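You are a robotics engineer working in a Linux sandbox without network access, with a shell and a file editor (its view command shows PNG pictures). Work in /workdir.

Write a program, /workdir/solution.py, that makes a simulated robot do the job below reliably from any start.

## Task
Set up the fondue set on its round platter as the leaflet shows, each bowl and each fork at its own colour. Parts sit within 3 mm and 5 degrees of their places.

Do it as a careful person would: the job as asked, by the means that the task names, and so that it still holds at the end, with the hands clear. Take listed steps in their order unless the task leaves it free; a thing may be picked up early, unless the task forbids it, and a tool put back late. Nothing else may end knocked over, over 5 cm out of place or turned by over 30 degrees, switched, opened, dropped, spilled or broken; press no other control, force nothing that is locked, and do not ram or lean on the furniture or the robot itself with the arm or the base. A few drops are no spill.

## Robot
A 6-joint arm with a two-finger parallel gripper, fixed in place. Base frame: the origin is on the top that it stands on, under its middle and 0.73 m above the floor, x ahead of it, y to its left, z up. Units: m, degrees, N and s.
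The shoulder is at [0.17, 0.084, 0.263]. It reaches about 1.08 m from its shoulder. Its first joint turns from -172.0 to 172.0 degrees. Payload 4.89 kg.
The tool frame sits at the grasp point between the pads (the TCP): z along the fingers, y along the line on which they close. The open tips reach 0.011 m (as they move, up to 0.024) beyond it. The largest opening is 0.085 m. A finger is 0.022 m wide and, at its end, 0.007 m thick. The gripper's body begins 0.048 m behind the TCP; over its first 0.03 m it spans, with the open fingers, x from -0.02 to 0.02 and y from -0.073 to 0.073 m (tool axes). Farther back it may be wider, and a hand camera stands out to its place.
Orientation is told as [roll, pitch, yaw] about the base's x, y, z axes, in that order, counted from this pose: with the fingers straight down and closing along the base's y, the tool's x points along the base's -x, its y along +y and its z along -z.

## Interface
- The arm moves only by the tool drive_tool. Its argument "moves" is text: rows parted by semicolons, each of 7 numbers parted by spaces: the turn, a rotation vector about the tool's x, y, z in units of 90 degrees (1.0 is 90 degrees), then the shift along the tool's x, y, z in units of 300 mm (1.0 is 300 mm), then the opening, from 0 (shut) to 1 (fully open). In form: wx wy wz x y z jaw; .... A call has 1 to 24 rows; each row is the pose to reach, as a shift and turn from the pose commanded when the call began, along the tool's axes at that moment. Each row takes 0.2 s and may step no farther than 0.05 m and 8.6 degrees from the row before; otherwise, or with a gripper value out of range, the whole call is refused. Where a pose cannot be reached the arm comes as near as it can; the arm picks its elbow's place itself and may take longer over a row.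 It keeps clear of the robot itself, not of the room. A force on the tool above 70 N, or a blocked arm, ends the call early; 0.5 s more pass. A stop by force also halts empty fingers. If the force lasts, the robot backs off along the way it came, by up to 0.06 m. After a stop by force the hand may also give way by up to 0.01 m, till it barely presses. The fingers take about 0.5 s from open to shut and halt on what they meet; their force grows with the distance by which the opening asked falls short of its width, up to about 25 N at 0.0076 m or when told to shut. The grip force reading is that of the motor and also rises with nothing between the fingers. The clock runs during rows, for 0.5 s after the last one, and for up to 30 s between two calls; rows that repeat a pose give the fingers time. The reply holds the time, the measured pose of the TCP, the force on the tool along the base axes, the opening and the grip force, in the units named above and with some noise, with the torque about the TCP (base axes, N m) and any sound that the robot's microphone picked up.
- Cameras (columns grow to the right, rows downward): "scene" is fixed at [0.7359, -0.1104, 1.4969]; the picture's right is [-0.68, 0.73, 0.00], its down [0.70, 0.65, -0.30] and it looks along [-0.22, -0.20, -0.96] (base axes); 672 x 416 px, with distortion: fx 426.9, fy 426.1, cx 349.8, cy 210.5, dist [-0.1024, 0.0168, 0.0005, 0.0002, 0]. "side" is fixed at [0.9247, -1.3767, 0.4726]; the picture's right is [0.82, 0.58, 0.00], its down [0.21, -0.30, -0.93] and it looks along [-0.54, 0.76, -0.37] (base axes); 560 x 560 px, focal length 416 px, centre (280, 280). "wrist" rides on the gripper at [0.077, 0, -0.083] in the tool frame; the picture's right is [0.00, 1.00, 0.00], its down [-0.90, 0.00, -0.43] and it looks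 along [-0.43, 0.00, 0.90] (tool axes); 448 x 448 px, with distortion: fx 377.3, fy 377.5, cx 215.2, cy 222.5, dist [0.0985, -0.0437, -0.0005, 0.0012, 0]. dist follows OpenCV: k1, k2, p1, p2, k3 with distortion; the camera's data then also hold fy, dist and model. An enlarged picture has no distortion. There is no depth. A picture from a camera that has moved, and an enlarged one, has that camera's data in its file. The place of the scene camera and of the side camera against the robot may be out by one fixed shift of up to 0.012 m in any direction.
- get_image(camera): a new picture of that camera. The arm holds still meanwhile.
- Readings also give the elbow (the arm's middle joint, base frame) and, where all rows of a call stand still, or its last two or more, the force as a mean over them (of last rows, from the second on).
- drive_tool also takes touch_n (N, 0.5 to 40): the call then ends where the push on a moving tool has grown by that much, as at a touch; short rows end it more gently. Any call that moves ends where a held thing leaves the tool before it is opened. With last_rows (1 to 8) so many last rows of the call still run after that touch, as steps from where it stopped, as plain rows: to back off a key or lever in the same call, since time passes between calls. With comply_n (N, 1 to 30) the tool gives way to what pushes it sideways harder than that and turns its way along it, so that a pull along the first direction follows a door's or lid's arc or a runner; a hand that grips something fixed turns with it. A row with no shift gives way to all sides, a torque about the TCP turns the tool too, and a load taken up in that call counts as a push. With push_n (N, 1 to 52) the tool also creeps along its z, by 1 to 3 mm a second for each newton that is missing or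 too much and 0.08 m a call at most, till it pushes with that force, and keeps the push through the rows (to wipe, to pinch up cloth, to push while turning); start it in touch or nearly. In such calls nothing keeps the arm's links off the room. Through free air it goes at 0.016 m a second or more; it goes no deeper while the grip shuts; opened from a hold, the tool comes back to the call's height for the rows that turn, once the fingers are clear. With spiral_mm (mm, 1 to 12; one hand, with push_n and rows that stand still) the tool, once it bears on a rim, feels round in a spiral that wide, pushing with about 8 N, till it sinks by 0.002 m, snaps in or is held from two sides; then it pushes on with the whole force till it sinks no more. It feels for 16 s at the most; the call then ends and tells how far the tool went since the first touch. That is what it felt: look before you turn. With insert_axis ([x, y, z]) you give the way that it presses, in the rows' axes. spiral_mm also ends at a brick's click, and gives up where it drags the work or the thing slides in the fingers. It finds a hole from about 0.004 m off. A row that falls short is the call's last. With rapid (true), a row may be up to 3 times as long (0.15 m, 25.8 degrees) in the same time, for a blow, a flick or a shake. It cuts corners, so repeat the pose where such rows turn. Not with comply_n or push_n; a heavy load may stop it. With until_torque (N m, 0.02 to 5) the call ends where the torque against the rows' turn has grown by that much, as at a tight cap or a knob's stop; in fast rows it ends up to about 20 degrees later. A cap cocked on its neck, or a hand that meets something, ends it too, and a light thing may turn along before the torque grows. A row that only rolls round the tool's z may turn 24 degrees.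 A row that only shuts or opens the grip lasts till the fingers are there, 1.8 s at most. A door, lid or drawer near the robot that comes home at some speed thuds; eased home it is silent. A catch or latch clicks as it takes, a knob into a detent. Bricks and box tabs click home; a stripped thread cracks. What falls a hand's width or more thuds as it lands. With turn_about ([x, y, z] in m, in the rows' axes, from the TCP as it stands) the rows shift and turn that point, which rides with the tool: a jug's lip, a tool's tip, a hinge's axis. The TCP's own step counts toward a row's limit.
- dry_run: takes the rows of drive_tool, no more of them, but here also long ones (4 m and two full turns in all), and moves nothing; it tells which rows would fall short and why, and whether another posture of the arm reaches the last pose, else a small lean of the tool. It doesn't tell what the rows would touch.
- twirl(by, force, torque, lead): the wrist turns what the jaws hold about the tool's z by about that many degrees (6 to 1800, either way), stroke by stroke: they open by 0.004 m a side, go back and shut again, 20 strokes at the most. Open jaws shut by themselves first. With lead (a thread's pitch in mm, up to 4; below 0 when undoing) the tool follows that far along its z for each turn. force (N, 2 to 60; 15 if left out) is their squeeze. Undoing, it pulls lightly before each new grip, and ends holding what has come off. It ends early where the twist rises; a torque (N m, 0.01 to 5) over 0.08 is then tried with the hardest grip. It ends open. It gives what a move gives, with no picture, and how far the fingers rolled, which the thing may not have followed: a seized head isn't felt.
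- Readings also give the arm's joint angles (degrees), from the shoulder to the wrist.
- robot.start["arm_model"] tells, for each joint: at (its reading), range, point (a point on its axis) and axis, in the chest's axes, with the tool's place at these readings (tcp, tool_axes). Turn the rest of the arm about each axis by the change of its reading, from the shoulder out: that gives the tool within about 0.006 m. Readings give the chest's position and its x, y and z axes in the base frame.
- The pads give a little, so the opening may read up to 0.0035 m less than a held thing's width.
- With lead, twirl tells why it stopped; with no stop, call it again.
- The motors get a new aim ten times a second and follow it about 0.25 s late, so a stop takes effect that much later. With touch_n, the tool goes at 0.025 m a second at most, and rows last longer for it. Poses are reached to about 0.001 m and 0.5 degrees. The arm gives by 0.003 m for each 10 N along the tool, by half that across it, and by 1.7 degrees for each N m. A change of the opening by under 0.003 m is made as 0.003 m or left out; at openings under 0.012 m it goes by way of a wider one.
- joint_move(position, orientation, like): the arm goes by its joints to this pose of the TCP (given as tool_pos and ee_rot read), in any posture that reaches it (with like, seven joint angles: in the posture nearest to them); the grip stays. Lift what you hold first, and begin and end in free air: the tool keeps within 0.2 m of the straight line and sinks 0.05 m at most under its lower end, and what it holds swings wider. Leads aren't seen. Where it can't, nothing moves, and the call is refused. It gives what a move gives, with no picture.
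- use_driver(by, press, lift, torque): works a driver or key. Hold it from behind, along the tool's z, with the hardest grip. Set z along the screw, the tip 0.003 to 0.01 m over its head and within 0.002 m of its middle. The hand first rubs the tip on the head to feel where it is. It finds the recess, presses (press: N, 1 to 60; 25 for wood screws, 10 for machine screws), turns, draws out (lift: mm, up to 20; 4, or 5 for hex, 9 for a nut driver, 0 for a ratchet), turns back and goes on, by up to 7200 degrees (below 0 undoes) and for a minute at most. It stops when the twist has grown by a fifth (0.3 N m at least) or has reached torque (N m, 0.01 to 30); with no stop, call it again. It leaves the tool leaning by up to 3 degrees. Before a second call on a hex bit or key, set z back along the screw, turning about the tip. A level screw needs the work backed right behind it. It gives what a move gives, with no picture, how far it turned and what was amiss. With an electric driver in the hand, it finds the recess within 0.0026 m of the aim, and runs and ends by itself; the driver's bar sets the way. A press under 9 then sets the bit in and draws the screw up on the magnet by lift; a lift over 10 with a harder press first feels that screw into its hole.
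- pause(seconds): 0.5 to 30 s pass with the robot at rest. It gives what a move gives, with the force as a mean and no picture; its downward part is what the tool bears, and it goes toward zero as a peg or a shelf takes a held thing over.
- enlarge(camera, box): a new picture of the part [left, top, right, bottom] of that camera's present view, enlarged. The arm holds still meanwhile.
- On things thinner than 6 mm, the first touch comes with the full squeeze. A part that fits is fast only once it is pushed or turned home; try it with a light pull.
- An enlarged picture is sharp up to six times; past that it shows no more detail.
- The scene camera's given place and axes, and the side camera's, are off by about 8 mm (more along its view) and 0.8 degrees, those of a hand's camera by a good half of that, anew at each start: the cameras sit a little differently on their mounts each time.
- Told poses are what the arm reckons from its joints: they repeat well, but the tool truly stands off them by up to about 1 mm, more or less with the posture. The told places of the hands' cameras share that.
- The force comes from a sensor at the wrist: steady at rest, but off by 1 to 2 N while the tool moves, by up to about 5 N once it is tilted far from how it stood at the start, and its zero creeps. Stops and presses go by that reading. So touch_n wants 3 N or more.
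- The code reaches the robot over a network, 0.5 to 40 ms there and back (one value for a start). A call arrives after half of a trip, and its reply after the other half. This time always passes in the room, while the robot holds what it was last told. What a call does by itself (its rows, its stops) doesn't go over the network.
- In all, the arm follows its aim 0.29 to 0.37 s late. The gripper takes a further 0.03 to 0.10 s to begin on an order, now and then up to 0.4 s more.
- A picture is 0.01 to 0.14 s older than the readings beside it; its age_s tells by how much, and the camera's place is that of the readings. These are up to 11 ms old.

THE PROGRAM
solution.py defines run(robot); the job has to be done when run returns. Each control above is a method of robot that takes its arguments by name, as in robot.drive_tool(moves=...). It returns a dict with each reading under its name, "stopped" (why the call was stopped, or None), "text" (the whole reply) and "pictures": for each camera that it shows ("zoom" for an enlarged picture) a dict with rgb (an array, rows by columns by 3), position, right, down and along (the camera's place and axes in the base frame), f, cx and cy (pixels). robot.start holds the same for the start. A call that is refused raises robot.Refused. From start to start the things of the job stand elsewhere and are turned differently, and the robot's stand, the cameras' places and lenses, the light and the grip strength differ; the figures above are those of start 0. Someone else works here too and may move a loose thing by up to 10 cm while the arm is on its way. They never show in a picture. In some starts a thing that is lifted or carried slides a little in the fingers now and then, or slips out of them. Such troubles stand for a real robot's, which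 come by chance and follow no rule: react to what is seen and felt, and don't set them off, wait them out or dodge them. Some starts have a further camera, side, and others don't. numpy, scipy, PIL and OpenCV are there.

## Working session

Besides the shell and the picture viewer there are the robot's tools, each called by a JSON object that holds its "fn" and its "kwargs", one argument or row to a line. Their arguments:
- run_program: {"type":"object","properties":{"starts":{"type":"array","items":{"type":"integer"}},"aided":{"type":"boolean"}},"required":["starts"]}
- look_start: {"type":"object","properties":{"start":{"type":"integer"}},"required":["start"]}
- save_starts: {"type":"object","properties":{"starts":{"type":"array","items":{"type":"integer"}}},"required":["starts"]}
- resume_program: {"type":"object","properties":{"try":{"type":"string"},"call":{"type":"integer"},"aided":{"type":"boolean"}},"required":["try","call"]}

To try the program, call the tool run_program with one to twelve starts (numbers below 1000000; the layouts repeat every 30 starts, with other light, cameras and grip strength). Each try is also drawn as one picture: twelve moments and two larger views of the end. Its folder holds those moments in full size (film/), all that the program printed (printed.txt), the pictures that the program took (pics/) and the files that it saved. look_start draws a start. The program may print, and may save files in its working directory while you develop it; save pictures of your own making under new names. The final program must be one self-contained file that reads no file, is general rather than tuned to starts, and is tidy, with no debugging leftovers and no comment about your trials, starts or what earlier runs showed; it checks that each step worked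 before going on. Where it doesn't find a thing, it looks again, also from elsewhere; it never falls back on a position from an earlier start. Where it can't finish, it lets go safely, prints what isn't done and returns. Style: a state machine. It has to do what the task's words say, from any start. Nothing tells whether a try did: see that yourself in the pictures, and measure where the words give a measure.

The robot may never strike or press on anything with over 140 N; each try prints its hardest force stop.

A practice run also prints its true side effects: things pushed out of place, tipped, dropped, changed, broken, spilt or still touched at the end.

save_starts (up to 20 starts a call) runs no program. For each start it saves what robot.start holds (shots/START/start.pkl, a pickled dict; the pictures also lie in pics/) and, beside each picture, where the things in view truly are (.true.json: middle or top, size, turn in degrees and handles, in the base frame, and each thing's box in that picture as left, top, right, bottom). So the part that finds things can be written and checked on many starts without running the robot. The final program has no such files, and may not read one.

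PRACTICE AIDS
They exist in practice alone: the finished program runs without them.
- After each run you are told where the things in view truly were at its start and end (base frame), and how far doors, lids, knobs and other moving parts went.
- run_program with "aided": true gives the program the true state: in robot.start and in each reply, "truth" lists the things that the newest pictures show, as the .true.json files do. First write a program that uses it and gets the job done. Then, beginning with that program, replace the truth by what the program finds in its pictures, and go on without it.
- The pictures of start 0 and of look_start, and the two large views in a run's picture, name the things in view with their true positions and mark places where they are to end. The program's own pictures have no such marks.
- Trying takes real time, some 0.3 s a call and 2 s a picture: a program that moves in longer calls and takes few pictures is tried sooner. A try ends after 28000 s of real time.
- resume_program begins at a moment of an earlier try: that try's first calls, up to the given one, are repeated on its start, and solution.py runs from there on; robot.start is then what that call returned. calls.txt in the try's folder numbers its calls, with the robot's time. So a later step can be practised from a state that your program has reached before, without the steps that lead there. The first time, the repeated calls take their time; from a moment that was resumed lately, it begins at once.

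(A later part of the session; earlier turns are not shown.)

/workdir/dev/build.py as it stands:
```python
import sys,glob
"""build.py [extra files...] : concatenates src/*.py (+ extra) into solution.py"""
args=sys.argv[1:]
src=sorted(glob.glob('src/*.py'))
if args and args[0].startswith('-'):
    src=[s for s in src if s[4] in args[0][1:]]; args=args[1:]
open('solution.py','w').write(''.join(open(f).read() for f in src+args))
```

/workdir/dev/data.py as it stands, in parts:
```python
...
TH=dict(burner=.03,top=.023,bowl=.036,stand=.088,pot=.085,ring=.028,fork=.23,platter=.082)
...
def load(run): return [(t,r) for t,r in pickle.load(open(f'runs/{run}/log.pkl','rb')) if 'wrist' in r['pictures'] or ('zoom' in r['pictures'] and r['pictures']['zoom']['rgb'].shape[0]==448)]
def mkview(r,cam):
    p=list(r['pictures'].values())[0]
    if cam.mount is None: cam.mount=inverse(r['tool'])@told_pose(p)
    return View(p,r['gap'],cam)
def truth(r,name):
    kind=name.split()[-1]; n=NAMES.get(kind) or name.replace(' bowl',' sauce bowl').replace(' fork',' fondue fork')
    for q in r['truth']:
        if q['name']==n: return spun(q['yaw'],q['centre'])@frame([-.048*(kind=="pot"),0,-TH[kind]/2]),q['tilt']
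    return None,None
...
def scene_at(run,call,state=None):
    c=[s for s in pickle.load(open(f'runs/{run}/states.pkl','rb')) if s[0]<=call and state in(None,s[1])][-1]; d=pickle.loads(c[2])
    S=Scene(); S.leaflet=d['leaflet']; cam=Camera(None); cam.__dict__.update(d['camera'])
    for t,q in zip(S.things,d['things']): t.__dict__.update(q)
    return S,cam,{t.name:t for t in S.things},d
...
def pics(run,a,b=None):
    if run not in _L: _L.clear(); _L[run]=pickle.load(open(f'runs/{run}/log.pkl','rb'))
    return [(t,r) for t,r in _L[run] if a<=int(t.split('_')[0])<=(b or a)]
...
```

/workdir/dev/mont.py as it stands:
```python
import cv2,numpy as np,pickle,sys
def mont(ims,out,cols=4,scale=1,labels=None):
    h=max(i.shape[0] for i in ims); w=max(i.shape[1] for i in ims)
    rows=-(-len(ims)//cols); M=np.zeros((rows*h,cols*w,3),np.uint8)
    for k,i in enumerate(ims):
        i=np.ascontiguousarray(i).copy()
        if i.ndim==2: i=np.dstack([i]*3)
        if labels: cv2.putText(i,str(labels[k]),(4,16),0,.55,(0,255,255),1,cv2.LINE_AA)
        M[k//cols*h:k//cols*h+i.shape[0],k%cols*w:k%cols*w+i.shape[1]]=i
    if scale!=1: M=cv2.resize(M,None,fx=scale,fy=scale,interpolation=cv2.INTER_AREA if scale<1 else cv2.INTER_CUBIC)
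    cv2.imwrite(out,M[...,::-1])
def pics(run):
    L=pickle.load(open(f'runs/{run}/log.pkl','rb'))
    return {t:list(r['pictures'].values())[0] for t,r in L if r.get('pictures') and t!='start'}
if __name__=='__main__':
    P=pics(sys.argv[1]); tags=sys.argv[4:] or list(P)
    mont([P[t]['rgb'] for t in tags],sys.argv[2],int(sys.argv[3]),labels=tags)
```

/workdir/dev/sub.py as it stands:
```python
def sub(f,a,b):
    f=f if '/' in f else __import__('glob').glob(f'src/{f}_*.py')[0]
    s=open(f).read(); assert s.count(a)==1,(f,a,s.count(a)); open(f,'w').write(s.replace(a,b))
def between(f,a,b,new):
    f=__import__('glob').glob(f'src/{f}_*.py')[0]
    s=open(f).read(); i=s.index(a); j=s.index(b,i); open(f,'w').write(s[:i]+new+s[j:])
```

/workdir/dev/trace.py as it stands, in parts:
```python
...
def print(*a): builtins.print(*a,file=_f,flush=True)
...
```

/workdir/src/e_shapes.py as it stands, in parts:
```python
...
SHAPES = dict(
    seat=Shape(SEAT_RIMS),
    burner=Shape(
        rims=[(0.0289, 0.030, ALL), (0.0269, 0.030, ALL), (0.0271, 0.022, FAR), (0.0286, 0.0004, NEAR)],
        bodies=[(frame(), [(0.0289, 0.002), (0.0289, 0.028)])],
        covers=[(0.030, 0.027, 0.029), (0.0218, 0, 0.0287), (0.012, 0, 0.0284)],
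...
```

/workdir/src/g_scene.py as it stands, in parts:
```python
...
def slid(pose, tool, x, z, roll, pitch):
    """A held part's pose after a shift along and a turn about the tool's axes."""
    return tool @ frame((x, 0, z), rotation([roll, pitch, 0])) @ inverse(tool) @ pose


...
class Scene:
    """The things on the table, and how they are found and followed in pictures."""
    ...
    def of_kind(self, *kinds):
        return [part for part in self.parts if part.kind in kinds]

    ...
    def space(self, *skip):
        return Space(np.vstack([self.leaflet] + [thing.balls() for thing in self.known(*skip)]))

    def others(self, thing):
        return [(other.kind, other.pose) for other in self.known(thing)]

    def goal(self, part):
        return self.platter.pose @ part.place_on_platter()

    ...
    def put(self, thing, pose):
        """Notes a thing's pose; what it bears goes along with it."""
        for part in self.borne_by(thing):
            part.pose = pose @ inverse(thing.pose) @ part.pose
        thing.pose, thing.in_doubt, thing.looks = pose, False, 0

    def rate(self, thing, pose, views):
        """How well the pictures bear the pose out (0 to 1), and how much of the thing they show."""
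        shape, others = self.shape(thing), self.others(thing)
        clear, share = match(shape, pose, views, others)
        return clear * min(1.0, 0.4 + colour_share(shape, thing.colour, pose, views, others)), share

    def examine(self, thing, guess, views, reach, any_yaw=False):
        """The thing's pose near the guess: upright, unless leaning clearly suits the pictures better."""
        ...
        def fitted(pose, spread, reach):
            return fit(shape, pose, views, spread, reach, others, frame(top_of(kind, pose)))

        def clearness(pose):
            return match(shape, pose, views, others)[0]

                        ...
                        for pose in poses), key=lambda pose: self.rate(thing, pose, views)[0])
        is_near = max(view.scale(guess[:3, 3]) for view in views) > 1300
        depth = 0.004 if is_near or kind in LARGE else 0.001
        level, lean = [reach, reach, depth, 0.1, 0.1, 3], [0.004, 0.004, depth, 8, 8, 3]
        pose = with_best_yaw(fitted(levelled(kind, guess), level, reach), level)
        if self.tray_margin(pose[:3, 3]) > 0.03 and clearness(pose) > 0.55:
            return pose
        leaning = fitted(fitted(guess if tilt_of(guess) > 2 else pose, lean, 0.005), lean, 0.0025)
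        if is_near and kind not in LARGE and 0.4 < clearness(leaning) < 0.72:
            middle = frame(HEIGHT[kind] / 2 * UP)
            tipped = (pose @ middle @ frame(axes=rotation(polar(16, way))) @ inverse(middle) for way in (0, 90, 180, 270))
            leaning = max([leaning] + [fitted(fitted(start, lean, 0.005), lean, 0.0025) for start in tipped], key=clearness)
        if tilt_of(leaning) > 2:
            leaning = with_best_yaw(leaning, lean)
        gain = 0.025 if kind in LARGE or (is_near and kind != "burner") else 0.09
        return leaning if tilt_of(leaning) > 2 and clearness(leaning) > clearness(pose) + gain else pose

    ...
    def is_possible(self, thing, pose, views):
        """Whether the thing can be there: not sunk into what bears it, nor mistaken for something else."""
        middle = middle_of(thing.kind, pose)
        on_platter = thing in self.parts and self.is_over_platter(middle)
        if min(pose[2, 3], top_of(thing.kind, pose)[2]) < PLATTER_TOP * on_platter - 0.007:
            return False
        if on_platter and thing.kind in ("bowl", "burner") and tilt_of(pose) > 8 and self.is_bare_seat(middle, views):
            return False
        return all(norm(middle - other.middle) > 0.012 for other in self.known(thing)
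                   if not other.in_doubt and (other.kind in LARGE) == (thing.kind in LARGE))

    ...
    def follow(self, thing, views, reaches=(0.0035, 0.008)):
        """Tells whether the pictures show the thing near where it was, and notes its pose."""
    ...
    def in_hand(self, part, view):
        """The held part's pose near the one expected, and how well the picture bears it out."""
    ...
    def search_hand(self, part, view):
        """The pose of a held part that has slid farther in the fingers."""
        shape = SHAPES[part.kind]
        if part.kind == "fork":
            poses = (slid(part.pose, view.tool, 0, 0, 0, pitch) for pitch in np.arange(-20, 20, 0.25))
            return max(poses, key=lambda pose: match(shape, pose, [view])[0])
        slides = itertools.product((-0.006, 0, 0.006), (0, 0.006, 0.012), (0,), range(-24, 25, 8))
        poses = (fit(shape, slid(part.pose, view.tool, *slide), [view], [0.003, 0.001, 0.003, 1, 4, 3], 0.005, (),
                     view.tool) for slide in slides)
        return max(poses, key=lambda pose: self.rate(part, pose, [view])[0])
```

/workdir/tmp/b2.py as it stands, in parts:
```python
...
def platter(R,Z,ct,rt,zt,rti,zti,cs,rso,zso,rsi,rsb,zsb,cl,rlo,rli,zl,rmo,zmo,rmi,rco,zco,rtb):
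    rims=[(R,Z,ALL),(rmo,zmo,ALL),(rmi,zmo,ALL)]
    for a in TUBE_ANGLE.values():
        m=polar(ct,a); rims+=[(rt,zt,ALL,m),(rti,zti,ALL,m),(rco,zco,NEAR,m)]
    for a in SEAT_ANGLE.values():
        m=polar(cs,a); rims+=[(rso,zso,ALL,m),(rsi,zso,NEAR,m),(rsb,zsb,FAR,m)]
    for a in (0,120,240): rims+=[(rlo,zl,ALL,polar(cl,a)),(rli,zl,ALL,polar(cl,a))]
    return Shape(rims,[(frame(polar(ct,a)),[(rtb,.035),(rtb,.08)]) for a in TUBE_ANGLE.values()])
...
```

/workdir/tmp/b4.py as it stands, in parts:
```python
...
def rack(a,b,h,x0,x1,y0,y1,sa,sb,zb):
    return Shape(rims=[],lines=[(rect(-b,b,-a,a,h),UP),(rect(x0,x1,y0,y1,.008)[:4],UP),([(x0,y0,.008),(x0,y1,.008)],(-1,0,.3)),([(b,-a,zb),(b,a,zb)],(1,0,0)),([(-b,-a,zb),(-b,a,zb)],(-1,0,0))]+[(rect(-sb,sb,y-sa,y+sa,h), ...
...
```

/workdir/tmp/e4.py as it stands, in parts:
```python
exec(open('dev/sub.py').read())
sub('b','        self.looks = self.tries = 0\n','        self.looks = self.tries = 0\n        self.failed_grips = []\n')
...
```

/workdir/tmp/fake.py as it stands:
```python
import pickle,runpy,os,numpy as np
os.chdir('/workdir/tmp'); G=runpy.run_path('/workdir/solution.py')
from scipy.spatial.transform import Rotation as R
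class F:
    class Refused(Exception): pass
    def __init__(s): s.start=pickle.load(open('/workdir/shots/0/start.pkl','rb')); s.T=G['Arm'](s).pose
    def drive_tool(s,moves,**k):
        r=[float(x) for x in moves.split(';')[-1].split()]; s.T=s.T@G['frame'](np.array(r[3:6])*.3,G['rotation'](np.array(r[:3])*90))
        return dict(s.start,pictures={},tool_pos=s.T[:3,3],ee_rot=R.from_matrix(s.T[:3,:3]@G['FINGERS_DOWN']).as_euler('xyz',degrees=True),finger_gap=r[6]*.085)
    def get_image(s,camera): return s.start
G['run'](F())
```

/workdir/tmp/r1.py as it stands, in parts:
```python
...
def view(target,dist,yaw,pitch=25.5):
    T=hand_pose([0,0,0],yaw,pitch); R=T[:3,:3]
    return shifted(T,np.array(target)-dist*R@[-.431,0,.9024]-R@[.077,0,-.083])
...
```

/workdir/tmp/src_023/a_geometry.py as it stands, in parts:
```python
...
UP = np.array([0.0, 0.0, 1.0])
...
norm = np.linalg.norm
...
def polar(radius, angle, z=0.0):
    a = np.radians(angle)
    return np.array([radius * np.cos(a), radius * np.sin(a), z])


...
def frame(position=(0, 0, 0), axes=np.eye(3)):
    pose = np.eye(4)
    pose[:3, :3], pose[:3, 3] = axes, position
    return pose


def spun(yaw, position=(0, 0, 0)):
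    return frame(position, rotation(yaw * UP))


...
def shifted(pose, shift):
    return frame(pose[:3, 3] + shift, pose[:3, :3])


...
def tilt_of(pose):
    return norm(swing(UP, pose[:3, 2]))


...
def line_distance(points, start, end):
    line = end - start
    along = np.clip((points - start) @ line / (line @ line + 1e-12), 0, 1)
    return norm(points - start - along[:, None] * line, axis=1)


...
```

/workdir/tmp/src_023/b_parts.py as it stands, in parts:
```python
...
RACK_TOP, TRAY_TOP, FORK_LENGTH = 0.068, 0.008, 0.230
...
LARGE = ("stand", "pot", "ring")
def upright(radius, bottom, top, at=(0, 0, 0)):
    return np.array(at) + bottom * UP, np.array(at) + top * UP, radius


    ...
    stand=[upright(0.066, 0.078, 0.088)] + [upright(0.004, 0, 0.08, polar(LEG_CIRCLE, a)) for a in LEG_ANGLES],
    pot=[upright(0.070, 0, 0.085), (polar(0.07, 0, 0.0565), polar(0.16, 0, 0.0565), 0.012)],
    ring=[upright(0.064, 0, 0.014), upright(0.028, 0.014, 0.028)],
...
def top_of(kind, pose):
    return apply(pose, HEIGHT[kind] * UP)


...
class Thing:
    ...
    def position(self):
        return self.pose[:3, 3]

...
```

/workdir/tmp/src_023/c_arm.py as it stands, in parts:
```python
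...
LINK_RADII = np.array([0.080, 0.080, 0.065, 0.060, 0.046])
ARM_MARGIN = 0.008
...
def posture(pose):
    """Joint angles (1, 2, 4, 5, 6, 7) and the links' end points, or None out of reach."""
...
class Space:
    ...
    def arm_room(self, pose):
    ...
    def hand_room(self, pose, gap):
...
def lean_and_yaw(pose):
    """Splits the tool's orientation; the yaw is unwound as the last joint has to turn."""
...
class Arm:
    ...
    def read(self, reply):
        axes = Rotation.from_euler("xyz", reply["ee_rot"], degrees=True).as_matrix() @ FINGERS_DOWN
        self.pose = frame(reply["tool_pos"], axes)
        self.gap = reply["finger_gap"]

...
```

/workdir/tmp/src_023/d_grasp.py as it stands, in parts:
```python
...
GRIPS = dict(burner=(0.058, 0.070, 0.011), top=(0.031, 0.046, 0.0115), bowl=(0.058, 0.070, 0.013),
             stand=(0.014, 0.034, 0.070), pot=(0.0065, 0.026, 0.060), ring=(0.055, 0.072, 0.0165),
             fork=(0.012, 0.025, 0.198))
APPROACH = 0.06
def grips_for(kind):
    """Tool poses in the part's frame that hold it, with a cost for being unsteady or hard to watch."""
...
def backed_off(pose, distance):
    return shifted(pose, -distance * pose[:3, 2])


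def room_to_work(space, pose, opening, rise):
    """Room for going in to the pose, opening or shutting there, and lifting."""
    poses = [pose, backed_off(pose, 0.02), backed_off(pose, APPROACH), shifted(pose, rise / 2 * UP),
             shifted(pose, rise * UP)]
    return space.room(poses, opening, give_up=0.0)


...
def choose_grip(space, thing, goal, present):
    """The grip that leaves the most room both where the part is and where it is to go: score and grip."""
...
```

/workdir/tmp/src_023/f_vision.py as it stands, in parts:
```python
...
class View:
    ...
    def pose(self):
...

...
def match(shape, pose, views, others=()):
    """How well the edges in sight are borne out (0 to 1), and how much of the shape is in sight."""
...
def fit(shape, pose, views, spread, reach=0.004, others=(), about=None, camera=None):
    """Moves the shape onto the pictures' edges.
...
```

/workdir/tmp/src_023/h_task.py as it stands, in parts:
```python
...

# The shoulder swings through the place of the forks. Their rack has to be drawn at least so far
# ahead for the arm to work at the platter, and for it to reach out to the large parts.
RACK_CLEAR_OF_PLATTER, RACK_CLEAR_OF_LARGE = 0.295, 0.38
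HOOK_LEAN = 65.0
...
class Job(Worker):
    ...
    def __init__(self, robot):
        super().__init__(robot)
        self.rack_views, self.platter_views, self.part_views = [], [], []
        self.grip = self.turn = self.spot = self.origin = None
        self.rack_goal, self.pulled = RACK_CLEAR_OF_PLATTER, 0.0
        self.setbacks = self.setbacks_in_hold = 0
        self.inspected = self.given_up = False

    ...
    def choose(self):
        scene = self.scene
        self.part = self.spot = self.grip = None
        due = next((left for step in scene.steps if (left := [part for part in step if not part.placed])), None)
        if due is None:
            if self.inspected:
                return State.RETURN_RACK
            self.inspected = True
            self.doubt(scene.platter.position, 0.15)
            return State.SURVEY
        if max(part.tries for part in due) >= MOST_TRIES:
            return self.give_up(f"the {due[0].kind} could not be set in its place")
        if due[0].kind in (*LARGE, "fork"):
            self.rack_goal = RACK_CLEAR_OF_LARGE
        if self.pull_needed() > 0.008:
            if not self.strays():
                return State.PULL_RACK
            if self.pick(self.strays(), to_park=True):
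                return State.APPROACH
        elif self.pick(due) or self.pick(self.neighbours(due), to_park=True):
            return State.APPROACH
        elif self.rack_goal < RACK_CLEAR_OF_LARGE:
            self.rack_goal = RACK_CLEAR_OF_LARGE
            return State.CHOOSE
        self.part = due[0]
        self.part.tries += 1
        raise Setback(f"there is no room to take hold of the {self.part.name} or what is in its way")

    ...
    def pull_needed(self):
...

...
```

```bash
cd /workdir && cat > tmp/t1.py <<'E'
exec(open('dev/data.py').read())
run='023_start77'
for a,b in ((299,309),(317,327),(335,345),(358,371),(379,392),(404,421)):
    S,cam,N,d=scene_at(run,a,'APPROACH'); pot=N['pot']; sh=SHAPES['pot']; g=pot.pose; o=S.others(pot)
    P=pics(run,a+1,b); V=[mkview(r,cam) for t,r in P]
    lean=[.004,.004,.004,8,8,3]
    def F(p,vs,re,sp=lean): return fit(sh,p,vs,sp,re,o,frame(top_of('pot',p)))
    def D(p,vs): return f"t{tilt_of(p):4.1f} c{match(sh,p,vs,o)[0]:.2f}"
    for (t,r),v in zip(P,V):
        e=S.examine(pot,g,[v],.0035)
        print(t[:14].ljust(14),'guess',D(g,[v]),f"s{match(sh,g,[v],o)[1]:.2f}",'| ex',D(e,[v]),'| .0012',D(F(g,[v],.0012),[v]),'| .0025',D(F(g,[v],.0025),[v]),'| tight',D(F(g,[v],.0025,[.002,.002,.001,1,1,1]),[v]))
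    print('   joint',D(S.examine(pot,g,V,.0035),V), D(F(g,V,.0012),V))
E
python3 tmp/t1.py
```

```text
301_pot_APPROA guess t10.5 c0.84 s0.78 | ex t 9.9 c0.87 | .0012 t10.0 c0.87 | .0025 t 9.9 c0.87 | tight t10.0 c0.87
303_pot_APPROA guess t10.5 c0.73 s0.93 | ex t15.3 c0.83 | .0012 t10.9 c0.82 | .0025 t10.9 c0.82 | tight t10.8 c0.82
306_pot_APPROA guess t10.5 c0.47 s0.50 | ex t23.7 c0.74 | .0012 t 9.6 c0.83 | .0025 t 9.6 c0.83 | tight t10.0 c0.84
309_pot_GRASP  guess t10.5 c0.45 s0.36 | ex t 6.7 c0.79 | .0012 t 6.8 c0.79 | .0025 t 6.8 c0.79 | tight t10.1 c0.71
   joint t10.0 c0.83 t10.0 c0.83
319_pot_APPROA guess t10.4 c0.83 s0.80 | ex t10.6 c0.84 | .0012 t10.4 c0.84 | .0025 t10.5 c0.84 | tight t10.2 c0.84
321_pot_APPROA guess t10.4 c0.82 s0.86 | ex t15.6 c0.83 | .0012 t10.9 c0.82 | .0025 t10.9 c0.82 | tight t10.8 c0.82
324_pot_APPROA guess t10.4 c0.81 s0.45 | ex t25.9 c0.79 | .0012 t 9.8 c0.82 | .0025 t 9.8 c0.82 | tight t10.0 c0.82
327_pot_GRASP  guess t10.4 c0.62 s0.32 | ex t 6.8 c0.76 | .0012 t 7.0 c0.77 | .0025 t 7.0 c0.77 | tight t10.1 c0.69
   joint t10.6 c0.82 t10.7 c0.81
337_pot_APPROA guess t10.4 c0.84 s0.80 | ex t10.6 c0.84 | .0012 t10.5 c0.84 | .0025 t10.6 c0.84 | tight t10.3 c0.84
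339_pot_APPROA guess t10.4 c0.81 s0.86 | ex t15.5 c0.84 | .0012 t10.9 c0.82 | .0025 t10.9 c0.82 | tight t10.8 c0.82
342_pot_APPROA guess t10.4 c0.80 s0.45 | ex t 0.0 c0.73 | .0012 t 8.5 c0.82 | .0025 t 8.5 c0.82 | tight t10.2 c0.81
345_pot_GRASP  guess t10.4 c0.80 s0.38 | ex t18.7 c0.76 | .0012 t 9.7 c0.82 | .0025 t11.8 c0.79 | tight t10.3 c0.82
   joint t 9.8 c0.82 t 9.7 c0.82
360_pot_APPROA guess t10.8 c0.83 s0.79 | ex t 0.0 c0.82 | .0012 t10.6 c0.84 | .0025 t10.6 c0.84 | tight t10.6 c0.84
362_pot_APPROA guess t10.8 c0.81 s0.86 | ex t15.5 c0.84 | .0012 t11.0 c0.82 | .0025 t11.0 c0.82 | tight t11.0 c0.82
365_pot_APPROA guess t10.8 c0.84 s0.51 | ex t14.5 c0.83 | .0012 t10.4 c0.84 | .0025 t10.4 c0.85 | tight t10.6 c0.85
368_pot_APPROA guess t10.8 c0.76 s0.41 | ex t 7.1 c0.83 | .0012 t 9.7 c0.80 | .0025 t 7.3 c0.82 | tight t10.7 c0.78
371_pot_APPROA guess t10.8 c0.82 s0.54 | ex t13.0 c0.83 | .0012 t10.9 c0.83 | .0025 t10.9 c0.83 | tight t10.7 c0.84
   joint t10.1 c0.83 t10.1 c0.83
381_pot_APPROA guess t10.2 c0.82 s0.79 | ex t10.5 c0.84 | .0012 t10.3 c0.83 | .0025 t10.5 c0.84 | tight t10.2 c0.83
383_pot_APPROA guess t10.2 c0.81 s0.86 | ex t15.7 c0.84 | .0012 t11.0 c0.82 | .0025 t11.0 c0.82 | tight t10.7 c0.82
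386_pot_APPROA guess t10.2 c0.84 s0.47 | ex t21.3 c0.74 | .0012 t10.4 c0.85 | .0025 t10.4 c0.85 | tight t10.3 c0.83
389_pot_APPROA guess t10.2 c0.84 s0.52 | ex t11.2 c0.86 | .0012 t11.2 c0.86 | .0025 t11.5 c0.86 | tight t10.4 c0.84
392_pot_APPROA guess t10.2 c0.79 s0.45 | ex t21.9 c0.77 | .0012 t 8.8 c0.82 | .0025 t 8.8 c0.82 | tight t10.2 c0.79
   joint t10.1 c0.84 t10.1 c0.84
406_pot_APPROA guess t10.8 c0.84 s0.79 | ex t10.6 c0.84 | .0012 t10.5 c0.84 | .0025 t10.6 c0.84 | tight t10.7 c0.84
408_pot_APPROA guess t10.8 c0.82 s0.86 | ex t15.1 c0.84 | .0012 t10.9 c0.82 | .0025 t10.9 c0.82 | tight t10.9 c0.82
411_pot_APPROA guess t10.8 c0.82 s0.47 | ex t20.6 c0.75 | .0012 t10.7 c0.84 | .0025 t10.7 c0.85 | tight t10.7 c0.82
414_pot_APPROA guess t10.8 c0.84 s0.53 | ex t11.8 c0.83 | .0012 t11.9 c0.83 | .0025 t11.9 c0.83 | tight t10.8 c0.86
417_pot_APPROA guess t10.8 c0.79 s0.50 | ex t 0.0 c0.65 | .0012 t10.2 c0.83 | .0025 t10.2 c0.83 | tight t10.5 c0.84
420_pot_GRASP  guess t10.8 c0.77 s0.47 | ex t12.9 c0.77 | .0012 t11.4 c0.83 | .0025 t12.4 c0.77 | tight t11.1 c0.82
   joint t10.4 c0.85 t10.4 c0.85
```

```bash
cd /workdir && grep -E "stand" runs/023_start74/trace.txt | cut -c1-150 | head -12; cat > tmp/t1.py <<'E'
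exec(open('dev/data.py').read())
run='023_start74'
S,cam,N,d=scene_at(run,253,'LIFT'); st=N['stand']; sh=SHAPES['stand']; o=S.others(st)
for t,r in pics(run,248,262):
    v=mkview(r,cam); st.pose=v.tool@d['job']['in_hand']; print(t,r['gap'],truth(r,'stand')[1])
    if 'GRASP' in t: continue
    p,ra=S.in_hand(st,v); print('  in_hand',round(tilt_of(p),1),round(ra,2))
    for roll in range(-30,31,10):
        for z in (0,.008):
            p=fit(sh,slid(st.pose,v.tool,0,z,roll,0),[v],[.003,.001,.003,4,3,3],.005,(),v.tool)
            print(f"  {roll},{z}: t{tilt_of(p):.0f} r{S.rate(st,p,[v])[0]:.2f}",end=';')
    print()
E
python3 tmp/t1.py
```

```text
   9 CALIBRATE cpu17.2 doubt: stand, pot, ring cam [ 1.4 -1.7 -2.3] [ 0.11 -0.56 -0.47] leaflet 120 [vs truth [-1.2  0.8 -0.1] y0.2 t0]
 240 CHOOSE    cpu 0.5 stand [ 423.3 -733.8    8.2] t0.0 gap 52.4 [vs truth [-1.7  1.2  0.2] y-0.2 t0]
 240 APPROACH  cpu 0.9 stand [ 423.7 -734.3    8.2] t0.0 gap 34.4 [vs truth [-1.3  0.7  0.2] y-0.2 t0] lean [-0. -0.] yaw -45
 247 GRASP     cpu 0.3 stand [ 423.7 -734.2    8.2] t0.0 gap 14.9 [vs truth [-1.3  0.8  0.2] y-0.3 t0]
 251 LIFT      cpu 1.2 stand [ 432.8 -736.8   50.7] t9.6 gap 16.8 [vs truth [-12.  -13.9  22.1] y-6.9 t23]
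CARRY: the stand has left the fingers
 253 CARRY     cpu 1.2 stand [ 432.7 -736.8   50.7] t9.6 gap 10.0 [vs truth [  16.  -284.9  -29.9] y-53.9 t86] lean [3. 9.] yaw -41
 255 RECOVER   cpu 0.0 stand [ 311.4 -488.9   22. ] t0.0 gap 33.5 [vs truth [-95.6 -46.9 -13. ] y-40.8 t79]
 259 SURVEY    cpu 1.6 doubt: top, white bowl, blue bowl, stand
 263 SURVEY    cpu 2.2 doubt: top, white bowl, blue bowl, stand
 267 SURVEY    cpu 1.8 doubt: top, blue bowl, stand
 271 SURVEY    cpu 0.0 doubt: blue bowl, stand
250_stand_GRASP 0.0344 0
253_stand_LIFT 0.0168 23
  in_hand 9.6 0.35
  -30,0: t24 r0.74;  -30,0.008: t23 r0.79;  -20,0: t23 r0.74;  -20,0.008: t23 r0.74;  -10,0: t16 r0.65;  -10,0.008: t15 r0.63;  0,0: t13 r0.59;  0,0.008: t9 r0.41;  10,0: t14 r0.20;  10,0.008: t13 r0.32;  20,0: t17 r0.19;  20,0.008: t16 r0.31;  30,0: t29 r0.22;  30,0.008: t21 r0.20;
254_stand_CARRY 0.0168 23
  in_hand 9.4 0.33
  -30,0: t24 r0.77;  -30,0.008: t23 r0.82;  -20,0: t23 r0.77;  -20,0.008: t23 r0.78;  -10,0: t17 r0.71;  -10,0.008: t15 r0.64;  0,0: t16 r0.70;  0,0.008: t13 r0.46;  10,0: t12 r0.19;  10,0.008: t13 r0.34;  20,0: t16 r0.19;  20,0.008: t18 r0.37;  30,0: t21 r0.19;  30,0.008: t21 r0.23;
261_stand_SURVEY 0.0335 79
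  in_hand 15.0 0.07
  -30,0: t37 r0.06;  -30,0.008: t35 r0.08;  -20,0: t26 r0.06;  -20,0.008: t34 r0.07;  -10,0: t24 r0.05;  -10,0.008: t21 r0.08;  0,0: t18 r0.07;  0,0.008: t20 r0.07;  10,0: t22 r0.04;  10,0.008: t19 r0.08;  20,0: t26 r0.06;  20,0.008: t27 r0.05;  30,0: t31 r0.04;  30,0.008: t36 r0.06;
```

```bash
cd /workdir && cat > tmp/ed.py <<'E'
exec(open('dev/sub.py').read())
sub('d','stand=(0.014, 0.034, 0.070)','stand=(0.014, 0.034, 0.062)')
sub('g','''        if is_near and kind not in LARGE and 0.4 <''','''        if kind in LARGE and tilt_of(guess) > 2:
            as_before = fitted(guess, [0.002, 0.002, 0.001, 1, 1, 1], 0.0025)
            if clearness(as_before) > max(clearness(pose), clearness(leaning)) - 0.03 and not any_yaw:
                return as_before
        if is_near and kind not in LARGE and 0.4 <''')
sub('g','''                   if not other.in_doubt and (other.kind in LARGE) == (thing.kind in LARGE))''','''                   if not other.in_doubt and {other.kind, thing.kind} != {"stand", "top"})''')
sub('g','''        slides = itertools.product((-0.006, 0, 0.006), (0, 0.006, 0.012), (0,), range(-24, 25, 8))
        poses = (fit(shape, slid(part.pose, view.tool, *slide), [view], [0.003, 0.001, 0.003, 1, 4, 3], 0.005, (),
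''','''        if part.kind in ("stand", "pot"):
            slides = itertools.product((0,), (0, 0.008), range(-30, 31, 10), range(-16, 17, 8))
        else:
            slides = itertools.product((-0.006, 0, 0.006), (0, 0.006, 0.012), (0,), range(-24, 25, 8))
        poses = (fit(shape, slid(part.pose, view.tool, *slide), [view], [0.003, 0.001, 0.003, 2, 4, 3], 0.005, (),
''')
sub('h','''# The shoulder swings through the place of the forks. Their rack has to be drawn at least so far
# ahead for the arm to work at the platter, and for it to reach out to the large parts.
RACK_CLEAR_OF_PLATTER, RACK_CLEAR_OF_LARGE = 0.295, 0.38''','''# The shoulder swings through the place of the forks. Their rack has to be drawn at least so far ahead
# for the arm to work at the platter, to reach out to the large parts, and to stretch out fully.
RACK_STOPS = (0.295, 0.38, 0.41)''')
sub('h','self.rack_goal, self.pulled = RACK_CLEAR_OF_PLATTER, 0.0','self.rack_goal, self.pulled = RACK_STOPS[0], 0.0')
sub('h','''            self.rack_goal = RACK_CLEAR_OF_LARGE
        if self.pull_needed()''','''            self.rack_goal = max(self.rack_goal, RACK_STOPS[1])
        if self.pull_needed()''')
sub('h','''        elif self.rack_goal < RACK_CLEAR_OF_LARGE:
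            self.rack_goal = RACK_CLEAR_OF_LARGE
''','''        elif self.rack_goal < RACK_STOPS[-1]:
            self.rack_goal = RACK_STOPS[RACK_STOPS.index(self.rack_goal) + 1]
''')
E
python3 tmp/ed.py; cat > tmp/t1.py <<'E'
exec(open('dev/data.py').read())
S,cam,N,d=scene_at('023_start79',360,'CHOOSE')
ring=N['ring']
for dx in (0,.015,.03,.05):
    S2=Scene(); S.put(S.rack,shifted(S.rack.pose,[.38+dx-S.rack.position[0],0,0]))
    sc,g=choose_grip(S.space(ring),ring,S.goal(ring),d['aim']); print(dx,sc,None if g is None else (lean_and_yaw(ring.pose@g),room_to_work(S.space(ring),ring.pose@g,.072,.07)))
E
python3 tmp/t1.py; grep -A25 -i "truly\|true" runs/023_start79/printed.txt | head -5
```

```text
0 -inf None
0.015 -inf None
0.03 -inf None
0.05 -inf None
```

```bash
cd /workdir && cat > tmp/t1.py <<'E'
exec(open('dev/data.py').read())
S,cam,N,d=scene_at('023_start79',360,'CHOOSE')
ring=N['ring']
S.put(S.rack,shifted(S.rack.pose,[.41-S.rack.position[0],0,0])); sp=S.space(ring)
print([ (t.name,t.position.round(3)) for t in S.of_kind('fork')], S.platter.position)
rows=[]
for grip,cost in grips_for('ring'):
    pose=ring.pose@grip
    if room_to_work(sp,pose,.072,.07)>0:
        l,y=lean_and_yaw(pose); print(norm(l).round(),round(y),cost,room_to_work(sp,pose,.072,.07))
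        out=[]
        for turn in range(0,360,60):
            p=S.goal(ring)@spun(turn)@grip
            poses=[p, backed_off(p, 0.02), backed_off(p, APPROACH), shifted(p, .035 * UP), shifted(p, .07 * UP)]
            out.append((round(min(sp.arm_room(q) for q in poses),3),round(min(sp.hand_room(q,.072) for q in poses),3)))
        print('   ',[(float(a),float(b)) for a,b in out])
E
python3 tmp/t1.py
```

```text
[('red fork', array([ 0.41, -0.17,  0.01])), ('purple fork', array([ 0.41, -0.21,  0.01])), ('white fork', array([ 0.41, -0.13,  0.01])), ('blue fork', array([ 0.41, -0.09,  0.01])), ('yellow fork', array([ 0.41, -0.05,  0.01])), ('green fork', array([ 0.41, -0.25,  0.01]))] [ 0.3  -0.48 -0.  ]
```

```bash
cd /workdir && cat > tmp/t1.py <<'E'
exec(open('dev/data.py').read())
S,cam,N,d=scene_at('023_start79',360,'CHOOSE')
ring=N['ring']
S.put(S.rack,shifted(S.rack.pose,[.41-S.rack.position[0],0,0])); sp=S.space(ring)
rows=[]
for grip,cost in grips_for('ring'):
    pose=ring.pose@grip
    poses=[pose, backed_off(pose, 0.02), backed_off(pose, APPROACH), shifted(pose, .035 * UP), shifted(pose, .07 * UP)]
    if all(posture(p) for p in poses):
        a=min(sp.arm_room(p) for p in poses); h=min(sp.hand_room(p,.072) for p in poses)
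        l,y=lean_and_yaw(pose)
        L=posture(pose)[1]; per=[]
        for (s,e),r in zip(L,LINK_RADII):
            g=line_distance(sp.points,s,e)-sp.radii; i=g.argmin(); per.append((round(float(g[i]-r-ARM_MARGIN),3),sp.points[i].round(2).tolist(),round(float(min(s[2],e[2])-TRAY_TOP-r-ARM_MARGIN),3)))
        rows.append((min(a,h),a,h,norm(l),y,cost,posture(pose)[0].round(),per))
for r in sorted(rows,key=lambda r:-r[0])[:8:2]: print(np.round(r[:6],4),r[6],r[7])
E
python3 tmp/t1.py
```

```text
[  -0.     -0.      0.03   45.41 -212.5     1.16] [-79.  87.  23. 146.  60. 144.] [(0.014, [0.28, -0.41, 0.19], 0.167), (-0.002, [0.24, -0.51, 0.19], 0.059), (0.093, [0.3, -0.6, 0.08], 0.074), (0.099, [0.3, -0.6, 0.08], 0.079), (0.212, [0.3, -0.6, 0.08], 0.074)]
[  -0.     -0.      0.03   38.61 -218.31    1.  ] [-77.  86.  22. 140.  69. 148.] [(0.023, [0.3, -0.41, 0.19], 0.167), (-0.005, [0.24, -0.52, 0.19], 0.083), (0.107, [0.3, -0.6, 0.08], 0.098), (0.115, [0.3, -0.6, 0.08], 0.103), (0.228, [0.3, -0.6, 0.08], 0.086)]
[ -0.01  -0.01   0.03  38.42 -32.58   3.25] [-78.  88.  16. 134.  65. -38.] [(0.006, [0.28, -0.41, 0.19], 0.167), (-0.005, [0.24, -0.51, 0.19], 0.088), (0.116, [0.3, -0.6, 0.08], 0.103), (0.123, [0.3, -0.6, 0.08], 0.108), (0.237, [0.3, -0.6, 0.08], 0.086)]
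[  -0.01   -0.01    0.03   45.31 -206.83    1.16] [-80.  89.  17. 138.  56. 137.] [(-0.006, [0.27, -0.41, 0.19], 0.167), (-0.001, [0.23, -0.5, 0.19], 0.065), (0.106, [0.3, -0.6, 0.08], 0.08), (0.111, [0.3, -0.6, 0.08], 0.085), (0.225, [0.3, -0.6, 0.08], 0.074)]
```

```bash
cd /workdir && cat > tmp/ed.py <<'E'
exec(open('dev/sub.py').read())
sub('b','''    pot=[upright(0.070, 0, 0.085), (polar''','''    pot=[upright(0.070, 0, 0.068), upright(0.064, 0.068, 0.085),
         (polar''')
E
python3 tmp/ed.py; cat > tmp/t1.py <<'E'
exec(open('dev/data.py').read())
import json
rng=np.random.default_rng(0)
for s in range(30):
    T=json.load(open(sorted(glob.glob(f'shots/{s}/pics/*scene*.true.json'))[0])); T=T if isinstance(T,list) else T.get('things',T)
    d={t['name']:t for t in T}
    if s==0: print(d['splash ring'], list(d))
    S=Scene()
    def P(n,k):
        q=d[n]; c=q.get('centre') or q.get('middle'); return spun(q.get('yaw',q.get('turn',0)),c)@frame([0,0,-TH[k]/2])
    ring=S.of_kind('ring')[0]; ring.pose=P('splash ring','ring'); out=[]
    for k in range(5):
        S.platter.pose=shifted(P('fondue platter','platter'),polar(.07,90*k)*(k>0))
        for p in S.parts:
            if p.kind not in('ring','fork'): p.pose=S.goal(p)
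        sp=S.space(ring)
        out.append(max(room_to_work(sp,ring.pose@g,.072,.07) for g,c in grips_for('ring')))
    print(s,(np.array(out)*1000).round().astype(int),end=' | ')
E
python3 tmp/t1.py
```

```text
{'name': 'splash ring', 'centre': [0.468, -0.934, 0.022], 'size': [0.128, 0.128, 0.028], 'yaw': -90.0, 'tilt': 7, 'foot_top_z': [-0.003, 0.047], 'box': [221, 125, 253, 155]} ['fondue platter', 'spirit burner', 'burner top', 'iron pot stand', 'fondue pot', 'splash ring', 'red sauce bowl', 'red fondue fork', 'yellow sauce bowl', 'yellow fondue fork', 'green sauce bowl', 'green fondue fork', 'blue sauce bowl', 'blue fondue fork', 'white sauce bowl', 'white fondue fork']
0 [23 33 -7  8 33] | 1 [34 34 34 34 34] | 2 [34 34 34 34 34] | 3 [34 34 34 34 34] | 4 [33 34 12 32 34] | 5 [33 34 13 33 34] | 6 [34 34 34 28 34] | 7 [34 34 34 34 34] | 8 [34 34 28 33 34] | 9 [34 34 34 34 34] | 10 [34 34 34 34 34] | 11 [33 33 11 33 34] | 12 [34 34 20 27 34] | 13 [34 34 34 34 34] | 14 [33 34  8 33 34] | 15 [34 34 22 33 34] | 16 [34 34 34 34 34] | 17 [34 34 34 34 34] | 18 [33 34  6 17 34] | 19 [  7  29 -17 -11  32] | 20 [18 31  3 -3 32] | 21 [34 34 31 34 34] | 22 [33 33  8 25 34] | 23 [34 34 34 34 34] | 24 [34 34 34 34 34] | 25 [34 34 33 34 34] | 26 [34 34 22 33 34] | 27 [34 34 34 34 34] | 28 [27 33  1 10 34] | 29 [33 33  7 32 34] | 
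```

```bash
cd /workdir && cat > tmp/t1.py <<'E'
exec(open('dev/data.py').read())
S,cam,N,d=scene_at('023_start79',360,'CHOOSE')
ring=N['ring']
for dx in (0,.03):
    S.put(S.rack,shifted(S.rack.pose,[.38+dx-S.rack.position[0],0,0]))
    sc,g=choose_grip(S.space(ring),ring,S.goal(ring),d['aim']); print(dx,sc,None if g is None else (lean_and_yaw(ring.pose@g),room_to_work(S.space(ring),ring.pose@g,.072,.07)))
run='023_start77'
for a,b in ((299,309),(335,345),(358,371)):
    S,cam,N,d=scene_at(run,a,'APPROACH'); pot=N['pot']
    for t,r in pics(run,a+1,b):
        v=mkview(r,cam); S.follow(pot,[v]); print(round(tilt_of(pot.pose),1),end=' ')
E
python3 tmp/t1.py; python3 dev/build.py dev/trace.py && python3 tmp/fake.py 2>&1 | tail -3
```

```text
0 3.015483641241457 ((array([-25.55, -37.54,   0.  ]), np.float64(-212.49651210044334)), np.float64(0.0029588150969076313))
0.03 3.015483641241457 ((array([-25.55, -37.54,   0.  ]), np.float64(-212.49651210044334)), np.float64(0.0029588150969076313))
10.0 10.7 10.2 6.7 10.3 10.7 10.4 10.3 10.6 10.9 10.6 7.1 7.1 undone: ['burner', 'top', 'red bowl', 'purple bowl', 'white bowl', 'blue bowl', 'yellow bowl', 'green bowl', 'stand', 'pot', 'ring', 'red fork', 'purple fork', 'white fork', 'blue fork', 'yellow fork', 'green fork'] setbacks 40 calls 13 t 0.0
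```

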